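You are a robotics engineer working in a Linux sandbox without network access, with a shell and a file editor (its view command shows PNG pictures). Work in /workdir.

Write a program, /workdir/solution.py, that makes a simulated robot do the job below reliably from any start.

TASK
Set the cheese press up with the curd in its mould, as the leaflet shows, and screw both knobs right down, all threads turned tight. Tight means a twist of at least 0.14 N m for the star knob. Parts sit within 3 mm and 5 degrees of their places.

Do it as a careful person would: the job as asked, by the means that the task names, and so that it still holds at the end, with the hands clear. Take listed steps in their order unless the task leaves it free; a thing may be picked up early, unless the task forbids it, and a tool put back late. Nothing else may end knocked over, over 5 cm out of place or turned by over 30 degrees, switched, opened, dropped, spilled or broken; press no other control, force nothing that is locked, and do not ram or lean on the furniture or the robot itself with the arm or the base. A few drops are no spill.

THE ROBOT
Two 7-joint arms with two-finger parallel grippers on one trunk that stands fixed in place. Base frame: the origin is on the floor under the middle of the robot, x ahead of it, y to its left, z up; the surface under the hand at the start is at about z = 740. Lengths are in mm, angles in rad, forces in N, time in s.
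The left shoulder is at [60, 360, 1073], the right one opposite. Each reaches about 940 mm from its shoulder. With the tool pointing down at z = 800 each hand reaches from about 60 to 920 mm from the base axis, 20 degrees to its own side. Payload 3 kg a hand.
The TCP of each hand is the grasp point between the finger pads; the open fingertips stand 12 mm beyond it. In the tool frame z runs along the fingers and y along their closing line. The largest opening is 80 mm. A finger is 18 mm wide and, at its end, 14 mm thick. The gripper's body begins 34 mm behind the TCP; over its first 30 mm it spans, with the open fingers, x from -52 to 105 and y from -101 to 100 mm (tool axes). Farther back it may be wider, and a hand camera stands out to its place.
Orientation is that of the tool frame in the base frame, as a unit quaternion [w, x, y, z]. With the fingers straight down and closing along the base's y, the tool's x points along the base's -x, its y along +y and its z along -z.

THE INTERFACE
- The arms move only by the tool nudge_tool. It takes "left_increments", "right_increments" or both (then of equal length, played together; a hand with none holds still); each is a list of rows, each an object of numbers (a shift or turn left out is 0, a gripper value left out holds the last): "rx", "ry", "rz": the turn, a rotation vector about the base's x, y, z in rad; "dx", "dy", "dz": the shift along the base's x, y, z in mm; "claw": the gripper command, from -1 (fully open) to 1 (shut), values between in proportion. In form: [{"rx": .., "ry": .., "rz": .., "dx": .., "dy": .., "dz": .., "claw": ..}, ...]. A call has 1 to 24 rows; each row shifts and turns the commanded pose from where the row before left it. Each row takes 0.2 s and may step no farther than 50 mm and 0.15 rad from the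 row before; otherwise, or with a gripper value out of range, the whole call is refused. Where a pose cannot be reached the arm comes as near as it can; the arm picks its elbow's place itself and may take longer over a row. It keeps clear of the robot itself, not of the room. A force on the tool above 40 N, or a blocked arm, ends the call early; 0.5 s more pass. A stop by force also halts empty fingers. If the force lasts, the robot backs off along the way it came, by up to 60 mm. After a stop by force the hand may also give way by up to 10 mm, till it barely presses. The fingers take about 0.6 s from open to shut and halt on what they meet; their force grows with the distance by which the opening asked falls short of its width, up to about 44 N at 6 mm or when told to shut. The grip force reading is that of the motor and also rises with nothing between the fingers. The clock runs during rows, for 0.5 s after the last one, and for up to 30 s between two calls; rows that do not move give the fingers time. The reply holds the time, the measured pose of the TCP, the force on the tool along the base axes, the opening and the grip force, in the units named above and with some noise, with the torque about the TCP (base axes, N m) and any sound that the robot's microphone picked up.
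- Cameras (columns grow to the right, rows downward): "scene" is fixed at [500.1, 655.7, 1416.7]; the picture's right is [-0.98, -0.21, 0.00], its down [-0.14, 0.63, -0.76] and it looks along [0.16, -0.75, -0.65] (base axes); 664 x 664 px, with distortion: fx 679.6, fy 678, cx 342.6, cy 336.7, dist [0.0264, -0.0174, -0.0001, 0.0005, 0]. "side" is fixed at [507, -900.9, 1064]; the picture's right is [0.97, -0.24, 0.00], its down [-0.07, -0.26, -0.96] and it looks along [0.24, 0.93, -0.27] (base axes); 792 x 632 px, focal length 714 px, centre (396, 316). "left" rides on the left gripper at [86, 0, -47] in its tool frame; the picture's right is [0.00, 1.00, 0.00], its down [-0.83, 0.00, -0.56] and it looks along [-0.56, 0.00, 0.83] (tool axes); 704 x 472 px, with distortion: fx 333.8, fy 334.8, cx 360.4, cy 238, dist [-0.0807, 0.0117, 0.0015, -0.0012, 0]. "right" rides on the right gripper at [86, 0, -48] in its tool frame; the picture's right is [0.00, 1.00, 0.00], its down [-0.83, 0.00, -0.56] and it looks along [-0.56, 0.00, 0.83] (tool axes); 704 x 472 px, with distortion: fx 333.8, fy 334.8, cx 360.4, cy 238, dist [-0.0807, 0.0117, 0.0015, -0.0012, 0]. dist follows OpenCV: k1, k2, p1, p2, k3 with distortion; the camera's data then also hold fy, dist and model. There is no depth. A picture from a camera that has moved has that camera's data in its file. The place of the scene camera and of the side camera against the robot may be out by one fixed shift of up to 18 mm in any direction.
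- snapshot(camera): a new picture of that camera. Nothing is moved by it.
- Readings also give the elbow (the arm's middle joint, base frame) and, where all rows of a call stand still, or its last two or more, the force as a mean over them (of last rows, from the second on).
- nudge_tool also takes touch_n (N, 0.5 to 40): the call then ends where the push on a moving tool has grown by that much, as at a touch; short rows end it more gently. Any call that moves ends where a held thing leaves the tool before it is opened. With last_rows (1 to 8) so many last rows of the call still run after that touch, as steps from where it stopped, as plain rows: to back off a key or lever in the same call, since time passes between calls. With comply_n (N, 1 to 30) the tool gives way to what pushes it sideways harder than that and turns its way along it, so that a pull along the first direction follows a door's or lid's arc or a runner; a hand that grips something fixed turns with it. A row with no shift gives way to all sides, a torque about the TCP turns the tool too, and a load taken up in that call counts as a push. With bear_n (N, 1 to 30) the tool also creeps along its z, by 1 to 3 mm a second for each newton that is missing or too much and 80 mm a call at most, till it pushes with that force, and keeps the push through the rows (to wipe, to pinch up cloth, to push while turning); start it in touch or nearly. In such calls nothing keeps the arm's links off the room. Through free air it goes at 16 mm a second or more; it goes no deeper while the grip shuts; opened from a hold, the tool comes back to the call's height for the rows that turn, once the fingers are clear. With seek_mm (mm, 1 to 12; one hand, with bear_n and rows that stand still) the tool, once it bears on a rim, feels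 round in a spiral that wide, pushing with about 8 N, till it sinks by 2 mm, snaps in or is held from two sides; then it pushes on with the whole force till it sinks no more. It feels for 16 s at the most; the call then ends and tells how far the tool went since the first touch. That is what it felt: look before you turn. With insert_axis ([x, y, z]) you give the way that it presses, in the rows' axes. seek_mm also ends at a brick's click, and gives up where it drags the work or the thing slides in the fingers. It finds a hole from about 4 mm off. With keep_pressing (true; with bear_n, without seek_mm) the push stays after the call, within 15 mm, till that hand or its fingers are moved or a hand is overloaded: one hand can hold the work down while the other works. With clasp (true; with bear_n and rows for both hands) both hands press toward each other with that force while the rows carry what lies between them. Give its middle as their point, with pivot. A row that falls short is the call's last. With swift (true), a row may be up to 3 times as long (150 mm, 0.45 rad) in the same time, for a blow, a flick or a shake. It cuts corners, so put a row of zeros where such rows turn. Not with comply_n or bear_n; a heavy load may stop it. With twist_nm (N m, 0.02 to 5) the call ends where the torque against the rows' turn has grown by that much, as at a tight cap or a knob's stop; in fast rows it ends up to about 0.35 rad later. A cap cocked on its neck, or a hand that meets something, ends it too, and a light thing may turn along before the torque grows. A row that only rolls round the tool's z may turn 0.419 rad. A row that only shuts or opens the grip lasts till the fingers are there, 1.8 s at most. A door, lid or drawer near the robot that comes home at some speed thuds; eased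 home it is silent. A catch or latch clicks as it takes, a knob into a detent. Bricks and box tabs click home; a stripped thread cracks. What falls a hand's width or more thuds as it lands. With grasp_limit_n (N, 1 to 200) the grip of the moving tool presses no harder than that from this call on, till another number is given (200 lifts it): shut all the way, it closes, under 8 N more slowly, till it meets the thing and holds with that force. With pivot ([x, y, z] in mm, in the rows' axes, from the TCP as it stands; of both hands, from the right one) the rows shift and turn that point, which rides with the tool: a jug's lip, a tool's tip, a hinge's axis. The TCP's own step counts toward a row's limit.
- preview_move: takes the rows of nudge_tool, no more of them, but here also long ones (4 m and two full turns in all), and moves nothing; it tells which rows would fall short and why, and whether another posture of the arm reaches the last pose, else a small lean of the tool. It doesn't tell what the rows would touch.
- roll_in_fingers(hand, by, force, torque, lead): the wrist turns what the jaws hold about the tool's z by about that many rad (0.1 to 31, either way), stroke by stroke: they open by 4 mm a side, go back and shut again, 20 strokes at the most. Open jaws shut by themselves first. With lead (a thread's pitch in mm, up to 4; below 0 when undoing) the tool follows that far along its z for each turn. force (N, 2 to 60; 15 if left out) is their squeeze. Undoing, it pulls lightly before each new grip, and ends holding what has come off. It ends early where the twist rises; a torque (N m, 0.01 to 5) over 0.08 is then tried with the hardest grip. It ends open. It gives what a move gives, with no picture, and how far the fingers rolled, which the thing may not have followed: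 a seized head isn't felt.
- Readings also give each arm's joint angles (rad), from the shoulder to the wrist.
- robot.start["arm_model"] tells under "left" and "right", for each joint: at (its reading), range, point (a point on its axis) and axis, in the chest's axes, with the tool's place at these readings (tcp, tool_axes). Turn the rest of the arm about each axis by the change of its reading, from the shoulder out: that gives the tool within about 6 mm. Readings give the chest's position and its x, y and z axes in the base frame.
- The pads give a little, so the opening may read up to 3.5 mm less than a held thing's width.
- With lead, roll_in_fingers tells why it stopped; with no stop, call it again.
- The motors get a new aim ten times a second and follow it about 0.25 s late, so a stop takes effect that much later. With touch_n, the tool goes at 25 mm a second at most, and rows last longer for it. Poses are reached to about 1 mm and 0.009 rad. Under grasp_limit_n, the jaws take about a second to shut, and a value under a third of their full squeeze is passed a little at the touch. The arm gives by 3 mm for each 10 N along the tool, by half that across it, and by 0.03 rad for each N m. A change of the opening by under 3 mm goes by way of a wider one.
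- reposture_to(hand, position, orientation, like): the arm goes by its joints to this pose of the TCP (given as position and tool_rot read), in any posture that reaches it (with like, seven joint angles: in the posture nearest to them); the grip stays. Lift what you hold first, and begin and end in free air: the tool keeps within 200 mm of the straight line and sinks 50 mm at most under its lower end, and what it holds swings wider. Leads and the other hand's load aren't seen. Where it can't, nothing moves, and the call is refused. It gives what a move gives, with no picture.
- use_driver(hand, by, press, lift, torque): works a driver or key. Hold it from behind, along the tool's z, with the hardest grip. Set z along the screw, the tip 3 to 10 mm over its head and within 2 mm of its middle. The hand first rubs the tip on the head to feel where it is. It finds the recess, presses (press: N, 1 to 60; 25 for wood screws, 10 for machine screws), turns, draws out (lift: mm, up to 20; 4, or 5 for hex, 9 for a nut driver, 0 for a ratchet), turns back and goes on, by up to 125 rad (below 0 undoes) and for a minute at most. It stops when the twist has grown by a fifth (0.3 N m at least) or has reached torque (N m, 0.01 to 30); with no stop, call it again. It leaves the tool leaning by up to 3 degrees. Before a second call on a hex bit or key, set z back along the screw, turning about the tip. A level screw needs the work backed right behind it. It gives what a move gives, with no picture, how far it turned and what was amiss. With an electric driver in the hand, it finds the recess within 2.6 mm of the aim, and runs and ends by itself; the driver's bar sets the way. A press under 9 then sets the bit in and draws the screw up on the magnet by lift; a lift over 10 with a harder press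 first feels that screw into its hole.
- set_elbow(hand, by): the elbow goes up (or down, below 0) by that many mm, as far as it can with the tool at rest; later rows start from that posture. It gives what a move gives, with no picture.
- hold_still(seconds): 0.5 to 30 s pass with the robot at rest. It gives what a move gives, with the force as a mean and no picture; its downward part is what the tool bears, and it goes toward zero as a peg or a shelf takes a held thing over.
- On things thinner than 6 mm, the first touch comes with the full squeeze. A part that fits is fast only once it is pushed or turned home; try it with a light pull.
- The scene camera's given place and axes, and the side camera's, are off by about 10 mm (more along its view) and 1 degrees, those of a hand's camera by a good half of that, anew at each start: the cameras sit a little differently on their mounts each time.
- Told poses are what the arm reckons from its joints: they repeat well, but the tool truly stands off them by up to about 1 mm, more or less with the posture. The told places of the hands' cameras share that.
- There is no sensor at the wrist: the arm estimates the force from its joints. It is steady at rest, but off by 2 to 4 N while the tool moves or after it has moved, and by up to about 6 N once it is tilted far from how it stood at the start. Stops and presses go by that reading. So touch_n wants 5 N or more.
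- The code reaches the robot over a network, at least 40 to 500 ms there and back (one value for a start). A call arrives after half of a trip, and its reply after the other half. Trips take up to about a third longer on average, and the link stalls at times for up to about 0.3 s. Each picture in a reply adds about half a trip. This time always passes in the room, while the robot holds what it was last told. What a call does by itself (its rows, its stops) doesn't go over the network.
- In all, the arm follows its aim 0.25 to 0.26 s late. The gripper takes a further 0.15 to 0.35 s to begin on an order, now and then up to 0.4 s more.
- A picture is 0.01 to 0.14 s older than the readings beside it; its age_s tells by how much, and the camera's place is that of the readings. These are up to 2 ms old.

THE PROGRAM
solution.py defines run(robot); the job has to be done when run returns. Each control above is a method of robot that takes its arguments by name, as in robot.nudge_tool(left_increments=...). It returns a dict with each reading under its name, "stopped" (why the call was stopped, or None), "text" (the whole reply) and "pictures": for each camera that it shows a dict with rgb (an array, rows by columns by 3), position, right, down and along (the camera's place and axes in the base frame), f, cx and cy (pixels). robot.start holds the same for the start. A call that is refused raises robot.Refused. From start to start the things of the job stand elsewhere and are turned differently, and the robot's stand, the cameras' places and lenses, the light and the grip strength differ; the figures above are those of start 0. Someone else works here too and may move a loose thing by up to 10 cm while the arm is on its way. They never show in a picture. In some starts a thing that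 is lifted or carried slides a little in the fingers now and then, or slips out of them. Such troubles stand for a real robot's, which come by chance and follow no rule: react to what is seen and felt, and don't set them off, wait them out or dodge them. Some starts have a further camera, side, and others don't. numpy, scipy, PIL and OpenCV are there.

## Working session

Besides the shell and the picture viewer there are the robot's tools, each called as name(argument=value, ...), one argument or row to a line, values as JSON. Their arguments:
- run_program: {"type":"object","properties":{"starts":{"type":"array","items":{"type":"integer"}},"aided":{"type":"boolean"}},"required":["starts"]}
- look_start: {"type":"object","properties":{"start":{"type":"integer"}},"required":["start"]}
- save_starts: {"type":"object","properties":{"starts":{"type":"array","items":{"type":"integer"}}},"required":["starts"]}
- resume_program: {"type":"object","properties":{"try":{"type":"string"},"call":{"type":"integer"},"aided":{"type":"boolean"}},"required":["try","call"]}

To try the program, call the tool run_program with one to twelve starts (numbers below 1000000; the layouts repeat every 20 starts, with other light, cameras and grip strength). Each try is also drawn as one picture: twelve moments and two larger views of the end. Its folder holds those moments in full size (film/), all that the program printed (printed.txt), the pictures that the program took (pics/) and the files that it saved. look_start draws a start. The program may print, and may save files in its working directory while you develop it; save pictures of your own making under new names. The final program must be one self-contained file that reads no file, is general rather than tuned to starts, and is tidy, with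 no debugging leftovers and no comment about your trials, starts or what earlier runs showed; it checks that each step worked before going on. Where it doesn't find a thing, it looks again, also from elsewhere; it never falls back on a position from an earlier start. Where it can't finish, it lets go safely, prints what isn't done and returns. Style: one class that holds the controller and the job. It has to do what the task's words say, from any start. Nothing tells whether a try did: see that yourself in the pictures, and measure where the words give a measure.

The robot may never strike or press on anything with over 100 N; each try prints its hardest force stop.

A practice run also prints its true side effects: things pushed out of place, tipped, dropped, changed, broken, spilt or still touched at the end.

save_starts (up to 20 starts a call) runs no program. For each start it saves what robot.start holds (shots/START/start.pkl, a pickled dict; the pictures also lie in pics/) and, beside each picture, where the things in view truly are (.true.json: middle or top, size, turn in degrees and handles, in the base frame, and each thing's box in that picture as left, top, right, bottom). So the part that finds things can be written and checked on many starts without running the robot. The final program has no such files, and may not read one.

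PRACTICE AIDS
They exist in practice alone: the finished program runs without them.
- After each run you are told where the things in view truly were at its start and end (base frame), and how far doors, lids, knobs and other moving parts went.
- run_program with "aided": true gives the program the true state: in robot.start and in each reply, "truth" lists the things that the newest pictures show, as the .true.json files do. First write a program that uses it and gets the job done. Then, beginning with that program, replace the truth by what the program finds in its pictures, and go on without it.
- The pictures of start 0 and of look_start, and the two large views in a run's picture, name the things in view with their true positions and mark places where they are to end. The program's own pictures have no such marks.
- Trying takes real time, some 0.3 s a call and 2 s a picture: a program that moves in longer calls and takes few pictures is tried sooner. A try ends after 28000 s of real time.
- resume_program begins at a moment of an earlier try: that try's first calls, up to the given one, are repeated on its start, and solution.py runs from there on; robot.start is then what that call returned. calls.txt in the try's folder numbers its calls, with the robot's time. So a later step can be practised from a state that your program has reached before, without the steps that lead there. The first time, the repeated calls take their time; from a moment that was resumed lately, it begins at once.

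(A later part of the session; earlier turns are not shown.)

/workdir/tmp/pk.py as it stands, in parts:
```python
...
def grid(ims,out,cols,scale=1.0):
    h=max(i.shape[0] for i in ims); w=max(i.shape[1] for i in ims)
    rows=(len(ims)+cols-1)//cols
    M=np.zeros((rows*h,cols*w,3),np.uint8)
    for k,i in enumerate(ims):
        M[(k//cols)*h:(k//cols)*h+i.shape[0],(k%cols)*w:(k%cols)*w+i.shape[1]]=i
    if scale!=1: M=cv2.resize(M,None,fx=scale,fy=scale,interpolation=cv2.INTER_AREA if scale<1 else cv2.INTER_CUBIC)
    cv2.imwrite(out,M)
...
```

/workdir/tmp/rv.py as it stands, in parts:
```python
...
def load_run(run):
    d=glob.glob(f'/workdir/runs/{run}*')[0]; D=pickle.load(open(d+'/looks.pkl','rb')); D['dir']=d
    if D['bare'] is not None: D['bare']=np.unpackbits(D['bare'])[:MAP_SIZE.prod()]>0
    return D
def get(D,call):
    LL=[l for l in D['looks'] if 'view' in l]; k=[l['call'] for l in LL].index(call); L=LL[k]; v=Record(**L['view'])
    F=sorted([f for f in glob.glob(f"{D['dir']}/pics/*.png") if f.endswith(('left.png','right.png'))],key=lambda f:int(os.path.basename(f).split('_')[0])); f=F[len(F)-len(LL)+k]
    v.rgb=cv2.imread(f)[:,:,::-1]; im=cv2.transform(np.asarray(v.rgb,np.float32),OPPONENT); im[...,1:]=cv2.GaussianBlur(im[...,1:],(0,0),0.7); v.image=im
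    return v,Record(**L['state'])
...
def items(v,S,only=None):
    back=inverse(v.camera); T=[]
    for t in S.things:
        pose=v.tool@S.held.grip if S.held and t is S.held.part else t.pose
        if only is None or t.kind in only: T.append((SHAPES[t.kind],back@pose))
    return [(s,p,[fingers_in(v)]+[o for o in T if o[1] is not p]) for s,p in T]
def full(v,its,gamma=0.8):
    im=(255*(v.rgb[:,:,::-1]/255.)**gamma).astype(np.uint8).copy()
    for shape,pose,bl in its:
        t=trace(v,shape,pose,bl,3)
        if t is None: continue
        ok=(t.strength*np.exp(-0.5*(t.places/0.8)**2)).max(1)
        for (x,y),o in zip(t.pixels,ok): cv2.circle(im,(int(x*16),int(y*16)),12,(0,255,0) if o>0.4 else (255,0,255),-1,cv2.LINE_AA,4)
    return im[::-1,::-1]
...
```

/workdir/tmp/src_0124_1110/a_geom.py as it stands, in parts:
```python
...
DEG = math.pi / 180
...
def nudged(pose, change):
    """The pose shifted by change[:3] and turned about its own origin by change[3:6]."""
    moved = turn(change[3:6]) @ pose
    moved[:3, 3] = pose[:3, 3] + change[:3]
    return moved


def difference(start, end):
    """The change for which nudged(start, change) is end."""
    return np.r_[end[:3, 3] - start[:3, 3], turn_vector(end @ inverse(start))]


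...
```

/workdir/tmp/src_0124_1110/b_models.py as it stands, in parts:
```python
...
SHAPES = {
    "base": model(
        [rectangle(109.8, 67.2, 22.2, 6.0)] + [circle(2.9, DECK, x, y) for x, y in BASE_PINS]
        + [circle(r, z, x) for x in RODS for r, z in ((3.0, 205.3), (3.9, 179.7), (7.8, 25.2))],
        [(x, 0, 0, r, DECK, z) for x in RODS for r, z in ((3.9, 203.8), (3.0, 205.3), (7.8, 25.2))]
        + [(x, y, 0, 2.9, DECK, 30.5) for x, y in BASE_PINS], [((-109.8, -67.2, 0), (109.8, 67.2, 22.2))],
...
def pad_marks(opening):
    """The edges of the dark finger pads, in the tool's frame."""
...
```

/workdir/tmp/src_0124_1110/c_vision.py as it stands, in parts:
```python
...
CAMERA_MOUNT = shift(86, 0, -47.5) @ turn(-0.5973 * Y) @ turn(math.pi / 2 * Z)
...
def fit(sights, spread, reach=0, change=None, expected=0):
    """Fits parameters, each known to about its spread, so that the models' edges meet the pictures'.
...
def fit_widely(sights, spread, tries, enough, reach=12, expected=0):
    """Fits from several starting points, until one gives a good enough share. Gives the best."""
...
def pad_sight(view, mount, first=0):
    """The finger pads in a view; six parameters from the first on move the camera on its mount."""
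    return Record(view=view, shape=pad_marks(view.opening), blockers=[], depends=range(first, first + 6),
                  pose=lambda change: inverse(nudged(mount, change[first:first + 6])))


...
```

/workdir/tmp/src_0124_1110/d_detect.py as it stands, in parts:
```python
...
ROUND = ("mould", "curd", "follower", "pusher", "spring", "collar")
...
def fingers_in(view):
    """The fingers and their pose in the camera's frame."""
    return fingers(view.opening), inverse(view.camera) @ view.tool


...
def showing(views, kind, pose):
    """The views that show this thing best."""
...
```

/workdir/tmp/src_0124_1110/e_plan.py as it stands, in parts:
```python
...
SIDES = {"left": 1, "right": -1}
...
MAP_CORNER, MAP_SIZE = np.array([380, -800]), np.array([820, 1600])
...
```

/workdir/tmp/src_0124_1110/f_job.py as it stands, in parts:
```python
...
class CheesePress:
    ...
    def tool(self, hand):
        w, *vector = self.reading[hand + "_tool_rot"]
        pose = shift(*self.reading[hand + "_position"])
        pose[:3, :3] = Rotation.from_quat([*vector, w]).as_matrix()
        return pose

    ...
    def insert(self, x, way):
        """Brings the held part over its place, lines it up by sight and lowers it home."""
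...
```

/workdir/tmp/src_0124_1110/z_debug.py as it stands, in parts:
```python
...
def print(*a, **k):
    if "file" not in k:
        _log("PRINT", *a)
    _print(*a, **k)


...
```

```bash
cd /workdir && grep -vE "reposture|base n|fit_rod" runs/029_start167/log.txt | sed 's/the force on the tool changed.*got//' | cut -c1-170 | awk '/== \(.mould/{f=1} f' | grep -v "settle mould n[3-9]" | head -75
```

```text
[158] == ('mould', 0) held=False t=331.3 cpu=104
[158]     plan_move mould left cost 2.6 lean -6 open 80 spot None
[164]     settle mould n1 [748.6 232.3 748.3] h-0.0 t0.0 0.72 0.58
[164]     fit_standing mould n1 0.72 [0. 0. 0.][ 0. -0. -0.]
[167]     settle mould n2 [748.6 232.3 748.1] h0.0 t0.0 0.71 0.60
[167]     fit_standing mould n1 0.71 [-0.  0. -0.][-0. -0. -0.]
[169]     shut w 63.6 g 20.3
[172]     fit_held mould 0.37 [ 0.6  -0.2   0.78][ 0.4  1.2 -0. ]
[172] == ('mould', 0) held=True t=358.0 cpu=105
[173]   insert
[177]     fit_held mould 0.29 [8.65 0.56 4.54][-0.3 14.3  1. ]
[177] PRINT Setback: the mould does not show in the fingers
[177] == ('mould', 0) held=True t=367.6 cpu=107
[178]   insert
[182]     fit_held mould 0.28 [9.16 0.44 4.35][-0.2 14.3  1. ]
[182] PRINT Setback: the mould does not show in the fingers
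[182] == ('mould', 0) held=True t=374.5 cpu=108
[183]   put_aside
[185]   ! nudge_tool stopped in row 6 (left hand): the held thing left the tool; the commanded pose is now the measured one ['heard: thud'] [800.8, 122.8, 1011.0] F [-1.3
[185] PRINT Setback: the left arm was stopped: stopped in row 6 (left hand): the held thing left the tool; the commanded pose is now the measured one
[185] == ('mould', 0) held=True t=381.0 cpu=108
[186]     let go [-66.7  14.9 218.8] h99.3 t0.3 F [-2.0, 1.6, -0.5]
[187] PRINT Setback: the mould is not where it was
[187] == ('mould', 0) held=False t=384.2 cpu=108
[187]   search mould
[204]     sure mould [761.   70.1 761.5] h-0.0 t0.2 0.31 0.37 False
[204]     sure mould [767.1  76.1 738.6] h0.0 t0.1 0.33 0.27 False
[204]     sure mould [752.8  76.6 795.6] h-15.8 t89.9 0.28 0.66 False
[204]     sure mould [584.8 590.5 771.6] h-123.9 t90.1 0.25 0.38 False
[204]     detect_anyhow mould n4 [767.1  76.1 738.6] h0.0 t0.1 0.33 0.27; [761.   70.1 761.5] h-0.0 t0.2 0.31 0.37; [752.8  76.6 795.6] h-15.8 t89.9 0.28 0.66; [584.8 590
[223]     sure mould [792.   59.6 762.7] h-0.0 t0.1 0.25 0.65 False
[223]     sure mould [757.7  70.3 763. ] h-0.0 t0.2 0.27 0.40 False
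[223]     sure mould [752.8  77.7 796.1] h-15.8 t89.7 0.28 0.72 False
[223]     sure mould [584.8 590.5 771.6] h-123.9 t90.1 0.25 0.38 False
[223]     detect_anyhow mould n8 [757.7  70.3 763. ] h-0.0 t0.2 0.27 0.40; [752.8  77.7 796.1] h-15.8 t89.7 0.28 0.72; [584.8 590.5 771.6] h-123.9 t90.1 0.25 0.38
[243]     settle mould n12 [764.3  73.7 762.8] h0.0 t0.2 0.17 0.51
[243]     settle mould n12 [764.3  73.7 762.7] h0.0 t0.2 0.17 0.51
[243]     settle mould n12 [600.5 596.7 740.1] h-0.0 t0.1 0.27 0.22
[243]     settle mould n12 [909.7 217.4 740.2] h-0.0 t0.1 0.24 0.26
[243]     settle mould n12 [789.2  58.8 762.7] h0.0 t0.0 0.19 0.79
[243]     settle mould n12 [600.6 597.2 740.1] h0.0 t0.0 0.27 0.22
[243]     settle mould n12 [918.6 102.5 739.8] h0.0 t0.2 0.25 0.32
[243]     settle mould n12 [764.2  73.6 762.6] h0.0 t0.2 0.17 0.51
[243]     settle mould n12 [747.6  79.8 794.1] h-10.2 t90.0 0.26 0.69
[243]     settle mould n12 [584.8 590.5 771.6] h-123.9 t90.1 0.25 0.38
[243]     settle mould n12 [586.5 595.5 772.2] h-135.0 t90.0 0.16 0.38
[243]     settle mould n12 [922.   69.  794.2] h101.9 t90.1 0.23 0.74
[243]     settle mould n12 [927.7 196.6 773.4] h96.9 t90.1 0.22 0.68
[243]     settle mould n12 [778.7  69.6 795.6] h159.3 t90.2 0.21 0.60
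[243]     settle mould n12 [596.  617.3 772.5] h-78.9 t89.9 0.28 0.39
[243]     settle mould n12 [923.1 -87.1 773. ] h89.8 t90.0 0.28 0.34
[243]     sure mould [789.2  58.8 762.7] h0.0 t0.0 0.19 0.79 False
[243]     sure mould [918.6 102.5 739.8] h0.0 t0.2 0.25 0.32 False
[243]     sure mould [747.6  79.8 794.1] h-10.2 t90.0 0.26 0.69 False
[243]     sure mould [922.   69.  794.2] h101.9 t90.1 0.23 0.74 False
[243]     detect_anyhow mould n12 [918.6 102.5 739.8] h0.0 t0.2 0.25 0.32; [747.6  79.8 794.1] h-10.2 t90.0 0.26 0.69; [922.   69.  794.2] h101.9 t90.1 0.23 0.74
[245]   check_seated
[248]     fit_standing mould n1 0.18 [0.11 1.63 0.11][ 0.1  0.1 -0. ]
[248]     fit_standing mould n1 0.29 [-3.69  3.16 -5.85][-2.1 -2.1 -0. ]
[248]     fit_standing mould n1 0.28 [-3.53  4.45 -6.75][-1.4 -3.8 -0. ]
[248]     fit_standing mould n1 0.21 [-2.21 -4.71  4.22][ 2.2 -1.5  0. ]
[251]     fit_standing mould n2 0.20 [-1.7   1.64 -1.56][ 0.1 -0.7 -0. ]
[251]     fit_standing mould n2 0.27 [-2.68  1.03 -0.95][-2.1 -4.4 -0. ]
[251]     fit_standing mould n2 0.27 [-1.27  2.57 -3.11][-0.8 -5.9  0. ]
[251]     fit_standing mould n2 0.24 [-2.9   3.86 -1.71][-3.3 -3.9  0. ]
[251] PRINT Setback: the mould is not where it was
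[251] == ('mould', 0) held=False t=526.6 cpu=141
[251]   search mould
[267]     sure mould [794.4  64.7 762.2] h-0.0 t0.1 0.30 0.66 False
[267]     sure mould [775.1  45.  762.9] h-0.0 t0.1 0.29 0.66 False
[267]     sure mould [805.1  35.  794.4] h89.4 t90.0 0.34 0.67 False
[267]     sure mould [753.6  74.6 793.2] h165.0 t90.1 0.30 0.77 False
[267]     detect_anyhow mould n4 [805.1  35.  794.4] h89.4 t90.0 0.34 0.67; [775.1  45.  762.9] h-0.0 t0.1 0.29 0.66; [753.6  74.6 793.2] h165.0 t90.1 0.30 0.77
[285]     sure mould [791.6  64.4 763. ] h-0.0 t0.1 0.27 0.72 False
[285]     sure mould [767.8  69.8 762. ] h-0.0 t0.2 0.26 0.50 False
```

```bash
cd /workdir && export OMP_NUM_THREADS=1 && awk '/^\[751\] ==/{f=1} /^\[923\] ==/{exit} f' runs/029_start171/log.txt | grep -E "==|confirm|plan_|detect_anyhow|search" | cut -c1-210 | head -40; python3 - <<'E'
import sys; sys.path.insert(0,'tmp')
from rv import *
D=load_run('029_start171'); b=D['bare'].reshape(MAP_SIZE)
print([ (y, int(np.argmax(b[:,y+800]))+380) for y in range(-500,500,100)])
print([l['call'] for l in D['looks'] if 'view' in l and 751<l['call']<840])
for r in ('029_start170','029_start167'):
    print([l['call'] for l in load_run(r)['looks'] if 'view' in l and (440<l['call']<530 if '170' in r else 160<l['call']<255)])
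E
```

```text
[751] == ('knob', 80.0) held=False t=1507.1 cpu=212
[751]   search knob
[768]     detect_anyhow knob n4 [ 851.5 -165.4  741.4] h9.2 t27.4 0.61 0.85; [ 729.5 -349.2  749.8] h8.1 t25.6 0.58 0.33; [ 920.7 -213.2  782.2] h-85.3 t89.5 0.38 0.49; [ 844.9 -164.9  778.9] h-161.4 t180.0 0.2
[776]     detect_anyhow knob n2 [ 863.6 -343.7  765.5] h107.2 t90.5 0.74 0.05; [ 769.  -125.   769.8] h171.1 t45.0 0.29 0.58; [ 769.  -131.5  893.8] h-85.2 t89.0 0.28 0.64; [746.6  -5.5 780.7] h-175.1 t180.0 0.
[776]     confirm knob [ 848.6 -165.6  741.4] h8.2 t28.1 0.33 0.82
[784]     detect_anyhow knob n2 [839.5 -95.2 746.4] h54.0 t46.4 0.69 0.46; [ 852.5 -162.5  745.7] h52.3 t46.7 0.56 0.68; [ 825.2 -112.6  757.7] h94.2 t94.2 0.39 0.76; [ 814.3 -130.9  765.4] h92.7 t91.5 0.32 0.8
[784]     confirm knob [ 729.1 -348.6  750.5] h7.9 t25.9 0.50 0.31
[804]     detect_anyhow knob n12 [722.7   1.3 736.8] h-22.2 t0.1 0.43 0.48; [ 745.9 -188.5  757.9] h160.9 t179.9 0.42 0.28; [ 733.8 -352.6  766.5] h-174.2 t179.9 0.41 0.32; [713.3 -63.1 756. ] h111.8 t97.5 0.31
[812]     detect_anyhow knob n2 [ 740.7 -345.   755.6] h-56.5 t88.6 0.55 0.36; [ 736.9 -372.1  757.8] h167.9 t179.9 0.51 0.44; [ 730.9 -333.   780.9] h143.0 t180.0 0.44 0.34; [778.5   4.6 754.8] h-157.6 t98.9 0
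[812]     confirm knob [728.3   3.2 736.9] h-26.3 t29.6 0.65 0.15
[812] == ('knob', 80.0) held=False t=1708.7 cpu=400
[812]     plan_move knob left cost inf lean -24 open 54 spot None
[812]     plan_drag None
[812]     plan_tow None
[812]     plan_clearing None
[812] == ('knob', 80.0) held=False t=1708.7 cpu=436
[812]   search knob
[828]     detect_anyhow knob n4 [ 780.5 -140.6  758.2] h149.6 t91.2 0.68 0.68; [ 763.9 -130.6  780. ] h-123.5 t90.0 0.60 0.68; [ 742.2 -187.6  740. ] h9.8 t0.0 0.44 0.30; [ 833.4 -173.   769.6] h53.1 t49.7 0.45
[838]     detect_anyhow knob n2 [ 805.4 -177.9  740.1] h-41.9 t0.0 0.61 0.22; [ 731.8 -352.8  766. ] h156.3 t179.9 0.50 0.29; [719.4 -94.2 758. ] h101.1 t91.2 0.47 0.73; [ 730.8 -340.4  780.8] h-170.2 t180.0 0.
[838]     confirm knob [ 805.4 -177.9  740.1] h-41.9 t0.0 0.61 0.22
[838] == ('knob', 80.0) held=False t=1806.6 cpu=488
[838]     plan_move knob left cost inf lean -24 open 54 spot None
[838]     plan_drag None
[838]     plan_tow None
[838]     plan_clearing None
[838] == ('knob', 80.0) held=False t=1806.6 cpu=501
[838]   search knob
[854]     detect_anyhow knob n4 [ 729.7 -349.6  749.9] h6.8 t23.1 0.58 0.32; [800.4   2.2 770.2] h106.7 t47.0 0.43 0.56; [781.2  -0.2 779.6] h173.8 t86.6 0.39 0.60; [ 796.5 -164.1  747.4] h-20.5 t0.1 0.31 0.89;
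[863]     detect_anyhow knob n2 [842.2 -99.1 745.4] h50.9 t46.9 0.71 0.49; [ 852.7 -160.3  745.5] h52.5 t47.0 0.58 0.67; [ 749.9 -191.6  759. ] h153.0 t179.8 0.41 0.48; [ 837.9 -180.5  759. ] h6.3 t90.0 0.36 0.
[863]     confirm knob [ 728.8 -348.4  750.7] h8.4 t26.4 0.51 0.30
[881]     detect_anyhow knob n10 [727.5   6.1 738.6] h-27.0 t29.3 0.56 0.21; [ 730.4 -349.2  748.8] h6.0 t20.6 0.49 0.30; [781.4 -47.8 939.9] h104.1 t89.1 0.43 0.37; [ 746.1 -188.2  758.1] h168.8 t179.9 0.42 0.
[889]     detect_anyhow knob n2 [ 729.1 -334.5  781.1] h-175.7 t179.9 0.57 0.39; [ 728.1 -349.6  755. ] h-20.3 t43.6 0.52 0.46; [ 737.9 -381.7  758. ] h164.9 t180.0 0.51 0.44; [720.9   7.3 739.2] h-20.8 t0.0 0.
[889]     confirm knob [720.9   7.3 739.2] h-20.8 t0.0 0.39 0.26
[901]     detect_anyhow knob n2 [ 920.7 -314.2  757.9] h135.6 t92.3 0.70 0.06; [ 729.6 -336.7  781.4] h170.1 t180.0 0.57 0.26; [ 790.1 -176.5  755.6] h-31.9 t59.7 0.55 0.81; [ 748.7 -182.2  755.3] h-33.0 t59.7 
[901]     confirm knob [785.9 -47.3 939.6] h96.5 t89.8 0.22 0.12
[909]     detect_anyhow knob n2 [ 752.3 -183.   736.4] h-24.5 t25.3 0.61 0.27; [721.1   1.7 766.7] h116.7 t39.5 0.53 0.17; [ 735.  -358.   758.5] h-169.5 t180.0 0.50 0.31; [732.5 -79.8 756.4] h-84.9 t88.0 0.37 
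[909]     confirm knob [ 752.3 -183.   736.4] h-24.5 t25.3 0.61 0.27
[909] == ('knob', 80.0) held=False t=2091.9 cpu=699
[909]     plan_move knob left cost inf lean -24 open 54 spot None
[909]     plan_drag None
[(-500, 520), (-400, 520), (-300, 520), (-200, 520), (-100, 520), (0, 520), (100, 520), (200, 520), (300, 520), (400, 520)]
[756, 760, 764, 768, 772, 776, 780, 784, 792, 796, 800, 804, 808, 812, 816, 820, 824, 828, 834, 838]
[442, 445, 450, 455, 459, 462, 468, 473, 477, 481, 485, 492, 496, 500, 504, 508, 512, 520, 524]
[164, 167, 172, 177, 182, 192, 196, 200, 204, 211, 215, 219, 223, 227, 231, 239, 243, 248, 251]
```

```bash
cd /workdir && export OMP_NUM_THREADS=1 && python3 - <<'E'
import sys; sys.path.insert(0,'tmp')
from rv import *
ims=[]
for r,cs in (('029_start171',(780,784)),('029_start170',(462,468)),('029_start167',(177,248))):
    D=load_run(r)
    for c in cs:
        v,S=get(D,c); ims.append(full(v,items(v,S) if r.endswith('170') else []))
grid(ims,'tmp/m1.png',2,1.0)
E
```

```text
(no output)
```

View /workdir/tmp/m1.png

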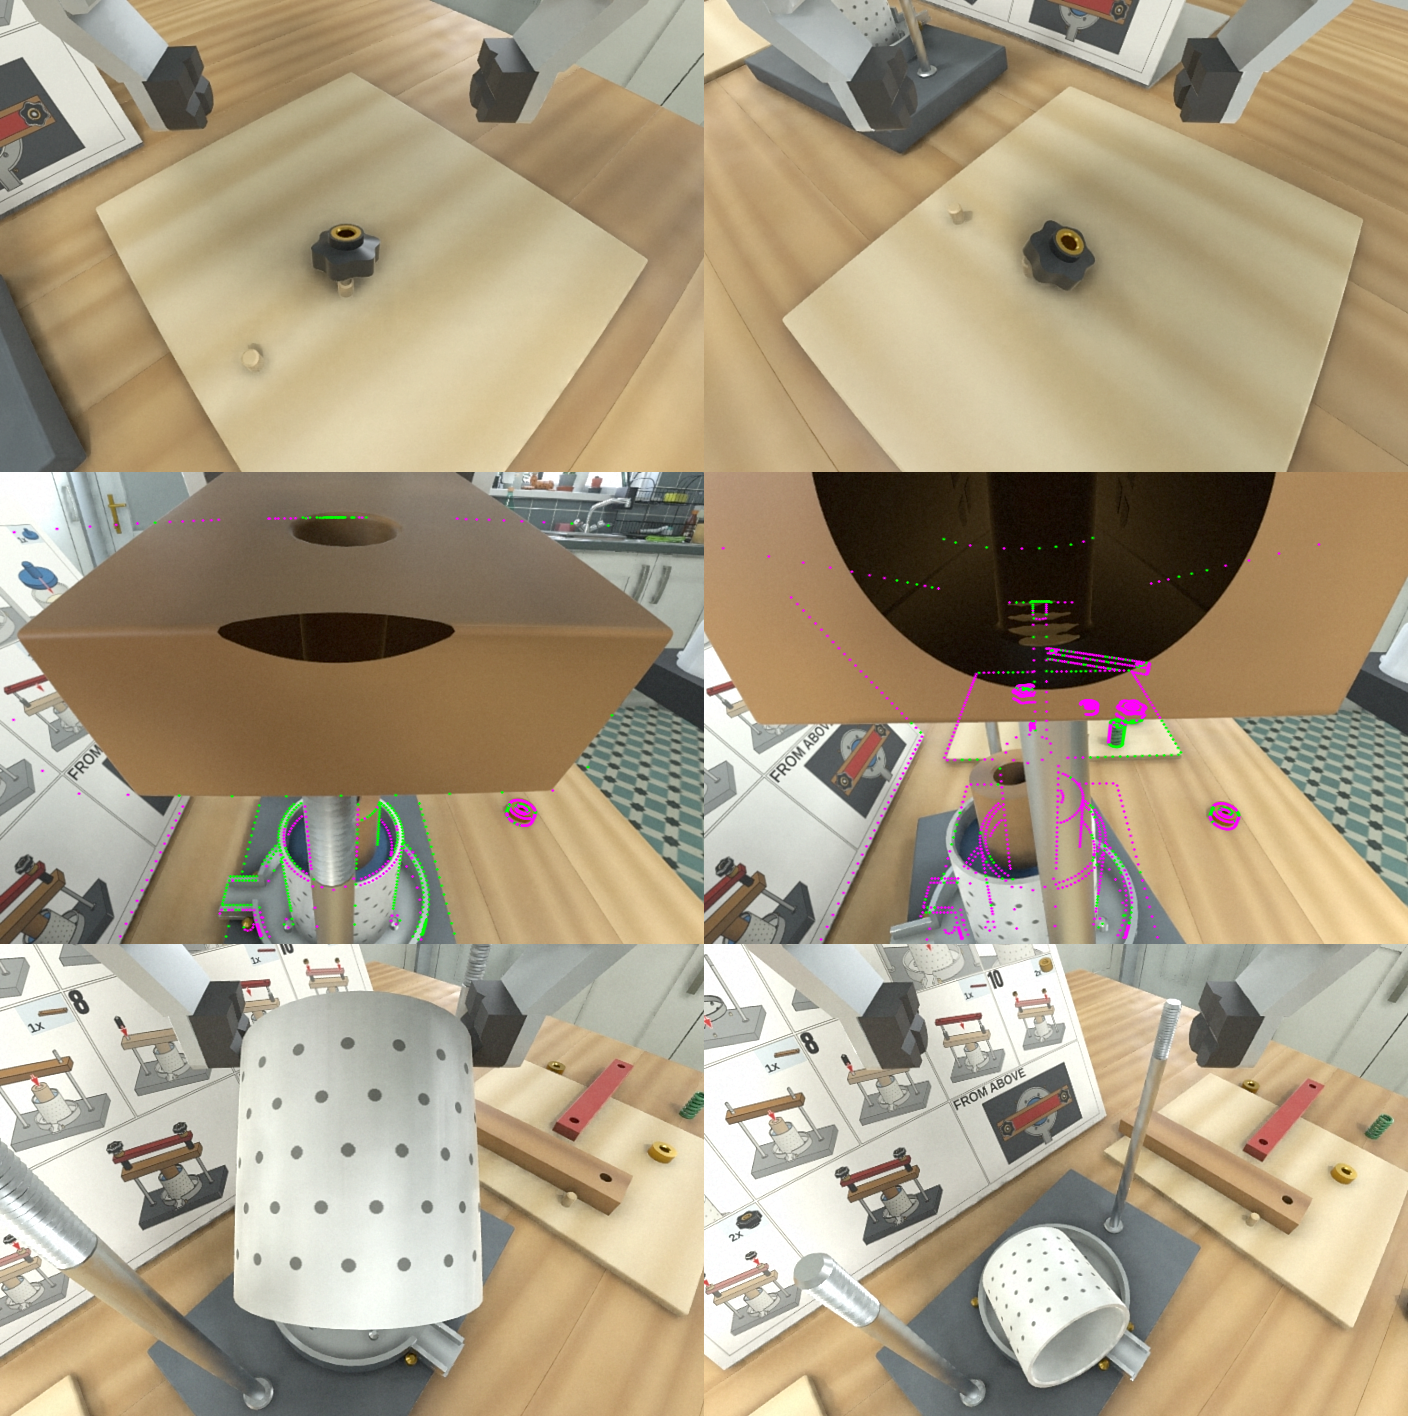

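```bash
cd /workdir && export OMP_NUM_THREADS=1 && awk '/^\[432\] ==/{f=1} /^\[473\]/{exit} f' runs/029_start170/log.txt | grep -E "fit_held|shut|settle|!" | cut -c1-130; python3 - <<'E'
import glob,re,collections
import numpy as np
S=collections.defaultdict(list)
for f in sorted(glob.glob('runs/02[679]_start*/log.txt')):
    for l in open(f):
        m=re.match(r'\[(\d+)\]\s+fit_held ([a-z ]+) (\d\.\d+) ',l)
        if m and not ('029_start170' in f and int(m.group(1))>470): S[m.group(2)].append((float(m.group(3)),f[5:17],int(m.group(1))))
for k,v in S.items():
    v.sort(); print(k,len(v),np.percentile([x[0] for x in v],[2,5,10,50]).round(2),[f'{a} {b[2:3]}/{b[9:]}@{c}' for a,b,c in v[:7]])
E
grep -A70 '^\[126\] ==' runs/029_start170/log.txt | head -0; awk '/== \(.mould/{f=1} /== \(.curd/{exit} f' runs/029_start170/log.txt | grep -E "==|fit_held|PRINT|settle|tray" | cut -c1-130 | head -30
```

```text
[442]     settle oak bar n1 [ 591.6 -211.6  743.3] h-81.7 t7.4 0.74 0.24
[445]     settle oak bar n2 [ 591.4 -211.8  743.1] h-81.7 t7.0 0.66 0.21
[447]     shut w 39.7 g 32.0
[450]     fit_held oak bar 0.48 [ 9.41  0.33 15.23][-0.2 14.6 -0.5]
[455]     fit_held oak bar 0.46 [-0.07 -0.66 -0.33][ 0.8 -0.2  0.1]
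[459]     fit_held oak bar 0.45 [-0.08  0.1  -0.03][-0.  -0.1 -0. ]
[462]     fit_held oak bar 0.48 [0.05 0.32 0.24][-0.5  0.1  0. ]
[465]   ! nudge_tool stopped in row 8 (left hand): the force on the tool changed by as much as was asked; the commanded pose now l
[468]     fit_held oak bar 0.40 [14.66 -0.69 -4.55][-0.  14.   0.3]
tray 178 [0.49 0.64 0.67 0.73] ['0.24 6/129@84', '0.27 9/165@54', '0.37 9/170@67', '0.43 9/170@60', '0.55 7/153@88', '0.59 9/176@54', '0.62 9/171@81']
mould 189 [0.38 0.4  0.51 0.69] ['0.28 9/167@182', '0.29 9/167@177', '0.34 7/155@156', '0.37 9/167@172', '0.38 7/155@161', '0.38 7/155@164', '0.38 7/155@180']
curd 114 [0.58 0.6  0.64 0.71] ['0.54 7/153@152', '0.57 9/172@145', '0.58 9/176@148', '0.58 9/176@154', '0.59 9/174@198', '0.59 9/176@157', '0.6 7/142@121']
follower 137 [0.46 0.69 0.71 0.77] ['0.42 9/170@328', '0.43 9/170@323', '0.46 9/170@320', '0.46 9/170@333', '0.68 6/138@185', '0.68 7/153@195', '0.69 6/138@174']
pusher 123 [0.56 0.61 0.65 0.76] ['0.54 9/170@367', '0.55 9/170@362', '0.55 9/170@372', '0.57 9/170@377', '0.57 9/170@382', '0.59 9/170@359', '0.61 6/138@240']
oak bar 164 [0.47 0.54 0.6  0.7 ] ['0.4 9/170@468', '0.45 6/138@300', '0.45 9/170@459', '0.46 9/170@455', '0.48 9/170@450', '0.48 9/170@462', '0.49 6/138@297']
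spring 214 [0.51 0.54 0.57 0.7 ] ['0.48 7/153@344', '0.49 7/153@334', '0.51 7/153@326', '0.51 7/153@331', '0.51 7/153@339', '0.51 9/176@290', '0.52 6/138@326']
red bar 138 [0.67 0.68 0.71 0.8 ] ['0.66 7/147@378', '0.67 9/176@363', '0.67 9/176@384', '0.67 9/176@389', '0.67 9/178@382', '0.68 9/171@473', '0.68 9/176@359']
collar 216 [0.73 0.75 0.76 0.83] ['0.7 9/163@457', '0.72 9/176@444', '0.73 9/176@421', '0.73 9/176@424', '0.73 9/176@429', '0.73 9/176@439', '0.73 9/176@449']
knob 206 [0.65 0.68 0.69 0.76] ['0.64 6/138@478', '0.64 9/163@719', '0.65 6/138@481', '0.65 9/178@480', '0.65 9/178@483', '0.66 9/163@722', '0.67 7/153@845']
[125] == ('mould', 0) held=False t=277.8 cpu=158
[131]     settle mould n1 [858.2 220.1 747.3] h0.0 t0.4 0.73 0.58
[134]     settle mould n2 [858.4 220.  747.2] h0.0 t0.4 0.69 0.55
[139]     fit_held mould 0.50 [ 1.26 -1.7  -2.23][-0.   0.8  0. ]
[139] == ('mould', 0) held=True t=300.5 cpu=159
[144]     fit_held mould 0.58 [ 0.68  0.3  -0.71][-0.   0.3  0. ]
[144]     fit_standing tray n1 0.84 [-0.46 -0.19 -0.04][ 0.  -0.   0.1]
[147]     fit_held mould 0.51 [ 1.76  0.86 -1.76][-0.6  1.4  0.1]
[147]     fit_standing tray n2 0.58 [0.1  0.2  0.13][ 0.1 -0.1 -0.2]
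[150]     fit_held mould 0.41 [-0.91 -0.39 -0.49][ 1.2 -2.8 -0.2]
[150]     fit_standing tray n3 0.53 [ 0.07  0.15 -0.04][ 0.1 -0.1  0.1]
[155]     fit_held mould 0.40 [ 1.07  0.5  -0.51][-0.6  1.5  0.2]
[155]     fit_standing tray n1 0.75 [-0.07 -0.24 -0.04][ 0.1 -0.   0.2]
[160]     fit_held mould 0.45 [-0.21 -0.06 -0.1 ][ 0.2 -0.5 -0. ]
[160]     fit_standing tray n1 0.75 [ 0.05  0.03 -0.13][ 0.1 -0.   0. ]
[165]     fit_held mould 0.41 [-0.6  -0.26  0.37][ 0.5 -1.2 -0.1]
[165]     fit_standing tray n1 0.75 [-0.01  0.01  0.09][ 0.1 -0.  -0. ]
[170]     fit_held mould 0.45 [0.47 0.26 0.06][-0.4  0.8  0.1]
[170]     fit_standing tray n1 0.76 [ 0.02  0.01 -0.01][ 0. -0. -0.]
[175]     fit_held mould 0.40 [-2.22 -0.79 -0.78][ 0.7 -1.8 -0.1]
[175]     fit_standing tray n1 0.76 [-0.03  0.06 -0.04][ 0.  -0.   0.1]
[180]     fit_held mould 0.41 [ 0.18  0.17 -0.07][ 0.  -0.3 -0. ]
[180]     fit_standing tray n1 0.76 [ 0.04 -0.08  0.07][ 0. -0. -0.]
[180] PRINT Setback: the mould does not go in
[180] == ('mould', 0) held=True t=374.9 cpu=183
[185]     fit_held mould 0.50 [-1.39 -0.87  4.26][-0.2  0.4  0. ]
[185]     fit_standing tray n1 0.83 [ 0.37 -0.65 -0.03][0.  0.  0.3]
[188]     fit_held mould 0.72 [-1.   -0.51  0.95][ 0.5 -1.1 -0.1]
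[188]     fit_standing tray n2 0.61 [-0.06  0.64  0.18][0.1 0.1 0.1]
[191]     fit_held mould 0.67 [-0.    0.04  0.17][-0.2  0.3  0. ]
```

```bash
cd /workdir && export OMP_NUM_THREADS=1 && grep -E "^\[[0-9]+\]     (left|right) \[" runs/029_start*/log.txt | cut -c6-17,26- | tr '\n' ' ' | sed 's/029_start/\n/g' | paste - - | cut -c1-170; grep -B18 -E "^\[[0-9]+\]     left \[" runs/029_start170/log.txt | cut -c1-90; cat > tmp/m170.py <<'E'
from rv import *
import time
for run in sys.argv[1:]:
    D=load_run(run); calls=[l['call'] for l in D['looks'] if 'view' in l][:8]
    S=[Record(**l['state']) for l in D['looks'] if l['state']['base'] is not None][0]
    V=[get(D,c)[0] for c in calls]
    for h in SIDES:
        own=[v for v in V if v.hand==h]; sights=[pad_sight(view, CAMERA_MOUNT) for view in own]; out=[]
        for size,tries in ((5,60),(9,300),(15,1200))[:3 if '170' in run else 1]:
            spread=np.array([size,0.7*size,size,0.007,0.007,0.007]); c,s=fit(sights,spread,0,fit_widely(sights[::2],spread,tries,0.85,16)[0]); out.append(f'{s:.2f} {c[:3].round(1)}')
        print(run,h,out,'final %.2f'%fit([pad_sight(v,S.mounts[h]) for v in own],np.zeros(6))[1],difference(CAMERA_MOUNT,S.mounts[h])[:3].round(1),flush=True)
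E
timeout 200 python3 tmp/m170.py 029_start170
```

```text
	160:[37]     left [5.43 2.03 4.89][0.4 0.1 0.3] 
160:[37]     right [ 7.03 -3.34 -6.79][-0.5 -0.9 -0.5] 	161:[37]     left [-4.62  0.06 -2.02][-0.4 -0.6  0.3] 
161:[37]     right [-9.16  1.18  1.58][0.1 0.  0.4] 	163:[37]     left [-6.08  4.26 -4.42][ 0.7 -0.1  0. ] 
163:[37]     right [ 0.78 -3.23 -8.15][-0.6  0.3 -0.6] 	165:[37]     left [-5.99  1.06  3.17][ 0.  -0.   0.3] 
165:[37]     right [ 6.99 -0.51 -9.74][ 0.  -0.2  0.6] 	167:[37]     left [-2.33  3.88  0.15][-0.1 -0.1  0.3] 
167:[37]     right [ 1.62 -2.26 -1.64][-0.4 -0.2 -0.2] 	170:[37]     left [-1.59 -2.31 16.93][0.3 0.9 0.5] 
170:[37]     right [-5.22 -5.74 -5.1 ][-0.1 -0.1 -0.3] 	171:[37]     left [-4.05 -2.63  6.34][-0.3  0.2 -1. ] 
171:[37]     right [-1.07 -1.25 -2.04][-1.2  0.1  0.5] 	172:[37]     left [-2.98 -5.32  1.  ][ 0.4  0.3 -0.4] 
172:[37]     right [10.74 -2.45 -6.97][-0.   0.4 -0.1] 	174:[37]     left [-5.58 -0.77  2.39][ 0.1 -0.3  0.2] 
174:[37]     right [  9.11  -1.93 -10.19][ 0.5 -0.3 -0.3] 	176:[37]     left [-1.56  9.26  1.06][-0.3 -0.3 -0.1] 
176:[37]     right [-2.1   3.95  4.49][ 0.5 -0.5 -0.3] 	178:[37]     left [-4.16  2.25  4.61][0.4 0.2 0.3] 
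178:[37]     right [-4.01 -8.3   5.93][ 0.2 -0.1  0.5] 	179:[37]     left [2.28 3.05 5.02][-0.3 -0.3 -0. ] 
179:[37]     right [-0.86 -1.68 -1.08][ 0.3 -0.6  0.1] 	
[37]     sure leaflet [920.3  17.5 741.9] h0.4 t57.8 0.62 0.58 True
[37]     base [778.7  20.9 740.4] h88.8 t0.0 0.54 0.71
[37]     square board [752.4 297.1 737.2] h0.7 t0.1 0.48 0.57
[37]     peg board [ 749.6 -265.2  738.5] h-90.0 t0.4 0.87 0.66
[37]     leaflet [920.3  17.5 741.9] h0.4 t57.8 0.62 0.58
[37]     tray [892.4 364.5 741.5] h-159.9 t7.5 0.58 0.62
[37]     mould [856.4 220.2 744.5] h0.0 t0.5 0.53 0.72
[37]     curd [579.3 304.3 738.5] h0.0 t0.5 0.53 0.53
[37]     follower [588.3  86.2 742.6] h0.0 t1.5 0.58 0.67
[37]     pusher [584.  164.7 742.3] h0.0 t0.1 0.51 0.43
[37]     oak bar [694.5 439.  742. ] h1.6 t13.8 0.35 0.34
[37]     spring [ 777.7 -173.1  747. ] h-0.0 t0.2 0.74 0.46
[37]     spring [ 689.9 -171.8  747.7] h0.0 t0.2 0.71 0.46
[37]     red bar [ 674.8 -428.1  739.2] h-24.5 t0.3 0.89 0.45
[37]     collar [612.  -65.8 739.3] h0.0 t0.1 0.67 0.28
[37]     collar [ 709.8 -249.   747.3] h0.0 t0.1 0.68 0.27
[37]     knob [ 793.2 -277.9  745.9] h10.3 t0.1 0.70 0.41
[37]     knob [ 660.1 -224.8  747.3] h-0.3 t0.1 0.65 0.39
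[37]     left [-1.59 -2.31 16.93][0.3 0.9 0.5]
029_start170 left ['0.34 [ 2.9 -1.1  7.4]', '0.89 [-1.4 -2.6 17.7]', '0.89 [-1.4 -2.7 17.7]'] final 0.84 [-1.6 -2.3 16.9]
029_start170 right ['0.94 [-5.3 -5.3 -5.4]', '0.94 [-5.3 -5.3 -5.4]', '0.94 [-5.3 -5.3 -5.4]'] final 0.92 [-5.2 -5.7 -5.1]
```

```bash
cd /workdir && export OMP_NUM_THREADS=1 && python3 - <<'E'
import sys; sys.path.insert(0,'tmp')
from rv import *
ims=[]
D=load_run('029_start170')
for c in (60,320,445,450):
    v,S=get(D,c); ims.append(full(v,items(v,S)+[(pad_marks(v.opening),inverse(v.camera)@v.tool,[])]))
grid(ims,'tmp/m1.png',2,1.0)
E
```

```text
(no output)
```

View /workdir/tmp/m1.png

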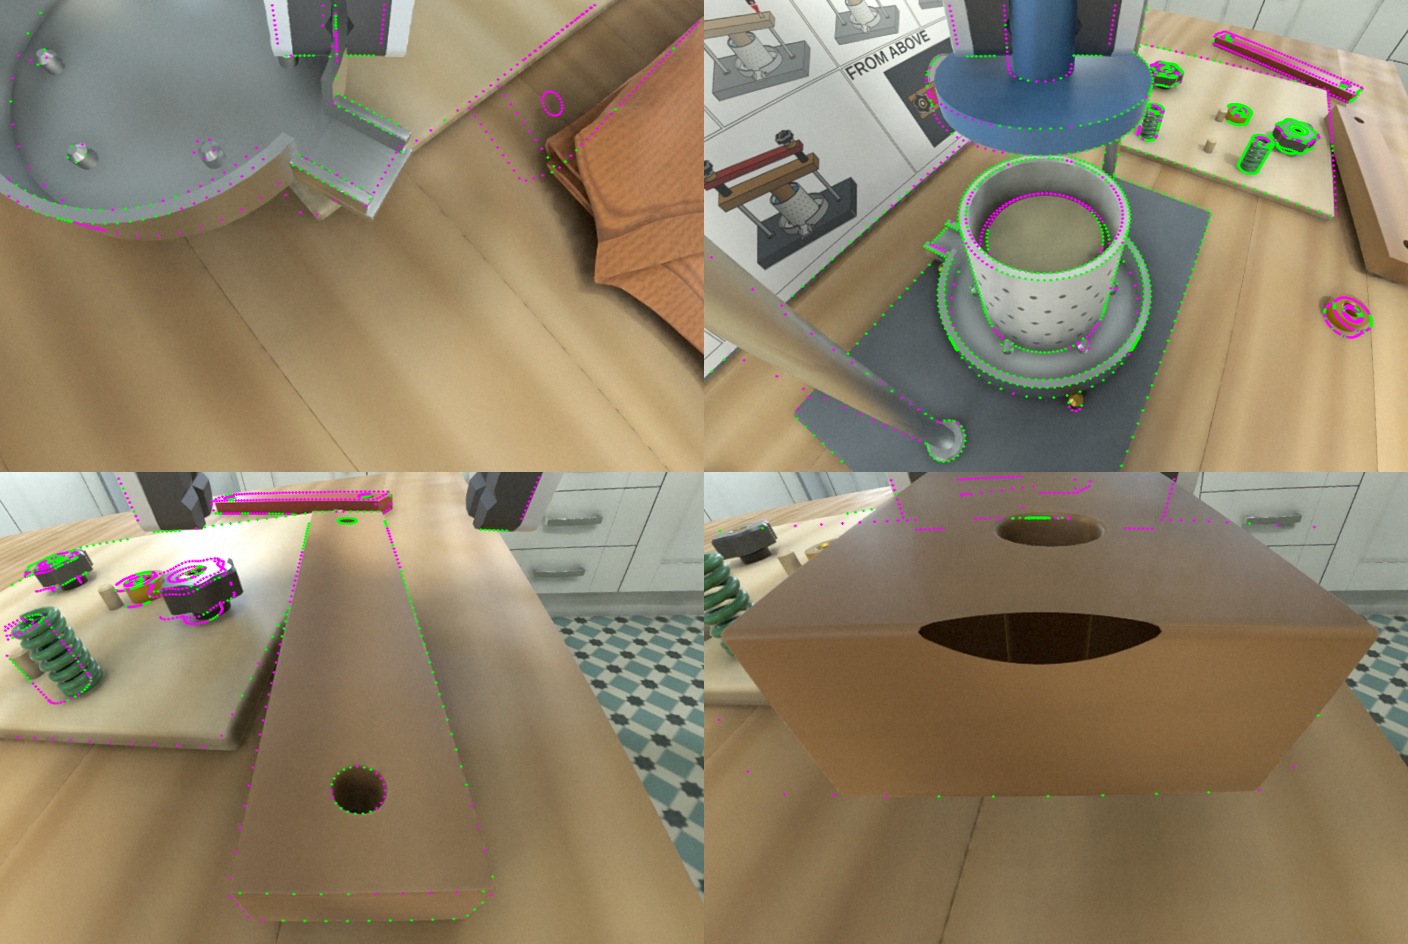

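```bash
cd /workdir && export OMP_NUM_THREADS=1 && cat > tmp/c170.py <<'E'
from rv import *
import time
def adj(views, mounts, things, ms, padw, reach=0):
    first = {hand: 6 * k for k, hand in enumerate(mounts)}
    sights = [pad_sight(view, mounts[view.hand], first[view.hand]) for view in views] if padw else []
    for place, thing in zip(itertools.count(6 * len(mounts), 6), things):
        for view in showing(views, thing.kind, thing.pose):
            def pose(change, view=view, thing=thing, place=place):
                camera = view.tool @ nudged(mounts[view.hand], change[first[view.hand]:][:6])
                return inverse(camera) @ nudged(thing.pose, change[place:place + 6])
            sights.append(Record(view=view, shape=SHAPES[thing.kind], blockers=[fingers_in(view)], pose=pose,
                                 depends=np.r_[first[view.hand] + np.arange(6), place + np.arange(6)]))
    spreads = [[ms, ms, ms, 0.008, 0.008, 0.008]] * len(mounts)
    spreads += [[2*ms**.5, 2*ms**.5, 0.7, 0.002, 0.002, 0 if thing.kind in ROUND else 0.01] for thing in things]
    c,s = fit(sights, np.ravel(spreads)); changes=c.reshape(-1, 6)
    for thing, change in zip(things, changes[len(mounts):]):
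        thing.pose = nudged(thing.pose, change)
    return {hand: nudged(mounts[hand], change) for hand, change in zip(mounts, changes)},s
import copy
D=load_run('029_start170'); calls=[l['call'] for l in D['looks'] if 'view' in l][:8]
S=[Record(**l['state']) for l in D['looks'] if l['state']['base'] is not None][0]
V=[get(D,c)[0] for c in calls]
for ms,padw in ((1,1),(4,1),(4,0)):
    mounts=dict(S.mounts); T=copy.deepcopy([t for t in S.things if t.kind!='leaflet' and t.share>0.45]); t0=time.time()
    for k in range(8):
        for v in V: v.camera=v.tool@mounts[v.hand]; v.table=S.table_colours[v.hand]
        mounts,s=adj(V,mounts,T,ms,padw); d=difference(CAMERA_MOUNT,mounts['left'])
        if k in(0,1,3,7): print(ms,padw,k,'%.3f'%s,d[:3].round(1),(d[3:]/DEG).round(2),'pads %.2f'%fit([pad_sight(v,mounts['left']) for v in V[:4]],np.zeros(6))[1],'%.0fs'%(time.time()-t0),flush=True)
    print([(t.kind[:3],t.pose[:3,3].round(1).tolist()) for t in T[:7]])
E
timeout 120 python3 tmp/c170.py; cat shots/10/pics/000_left.json | head -c 600
```

```text
1 1 0 0.658 [-1.7 -2.5 16.6] [0.26 1.06 0.39] pads 0.82 1s
1 1 1 0.653 [-1.7 -2.5 16.4] [0.22 1.17 0.39] pads 0.75 1s
1 1 3 0.656 [-1.8 -2.5 16.3] [0.2  1.22 0.37] pads 0.77 3s
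1 1 7 0.658 [-1.8 -2.5 16.3] [0.21 1.23 0.36] pads 0.78 6s
[('bas', [778.0, 20.7, 739.7]), ('squ', [750.8, 298.5, 737.6]), ('peg', [749.3, -265.7, 738.4]), ('tra', [892.0, 365.8, 739.5]), ('mou', [853.7, 221.2, 742.8]), ('cur', [577.5, 304.7, 740.2]), ('fol', [587.4, 86.9, 738.7])]
4 1 0 0.658 [-1.7 -2.5 16.6] [0.26 1.06 0.39] pads 0.82 1s
4 1 1 0.653 [-1.7 -2.5 16.4] [0.22 1.17 0.39] pads 0.75 1s
4 1 3 0.656 [-1.8 -2.5 16.3] [0.2  1.22 0.37] pads 0.77 3s
4 1 7 0.659 [-1.8 -2.5 16.3] [0.21 1.23 0.36] pads 0.78 6s
[('bas', [778.0, 20.7, 739.7]), ('squ', [750.8, 298.5, 737.6]), ('peg', [749.3, -265.7, 738.4]), ('tra', [892.0, 365.8, 739.5]), ('mou', [853.7, 221.2, 742.8]), ('cur', [577.5, 304.7, 740.2]), ('fol', [587.4, 86.9, 738.7])]
4 0 0 0.792 [ 3.   0.9 15.9] [0.47 0.45 0.44] pads 0.11 1s
4 0 1 0.796 [ 3.2  0.8 15.4] [0.46 0.45 0.43] pads 0.38 2s
4 0 3 0.798 [ 3.2  0.8 15. ] [0.46 0.46 0.43] pads 0.47 3s
4 0 7 0.798 [ 3.3  0.8 14.7] [0.46 0.47 0.43] pads 0.32 6s
[('bas', [777.4, 21.5, 741.8]), ('squ', [751.2, 299.6, 740.4]), ('peg', [749.1, -265.1, 740.1]), ('tra', [889.2, 367.2, 748.0]), ('mou', [854.0, 222.7, 748.4]), ('cur', [577.5, 306.2, 741.6]), ('fol', [587.7, 87.5, 741.6])]
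{"position": [558.3, 263.6, 1139.6], "right": [-0.0012, 1.0, -0.0008], "down": [0.8265, 0.0014, 0.5629], "along": [0.5629, 0.0001, -0.8265], "f": 333.8, "cx": 360.4, "cy": 238.0, "fy": 334.8, "dist": [-0.0807, 0.0117, 0.0015, -0.0012, 0], "model": "radial", "age_s": 0.022}
```

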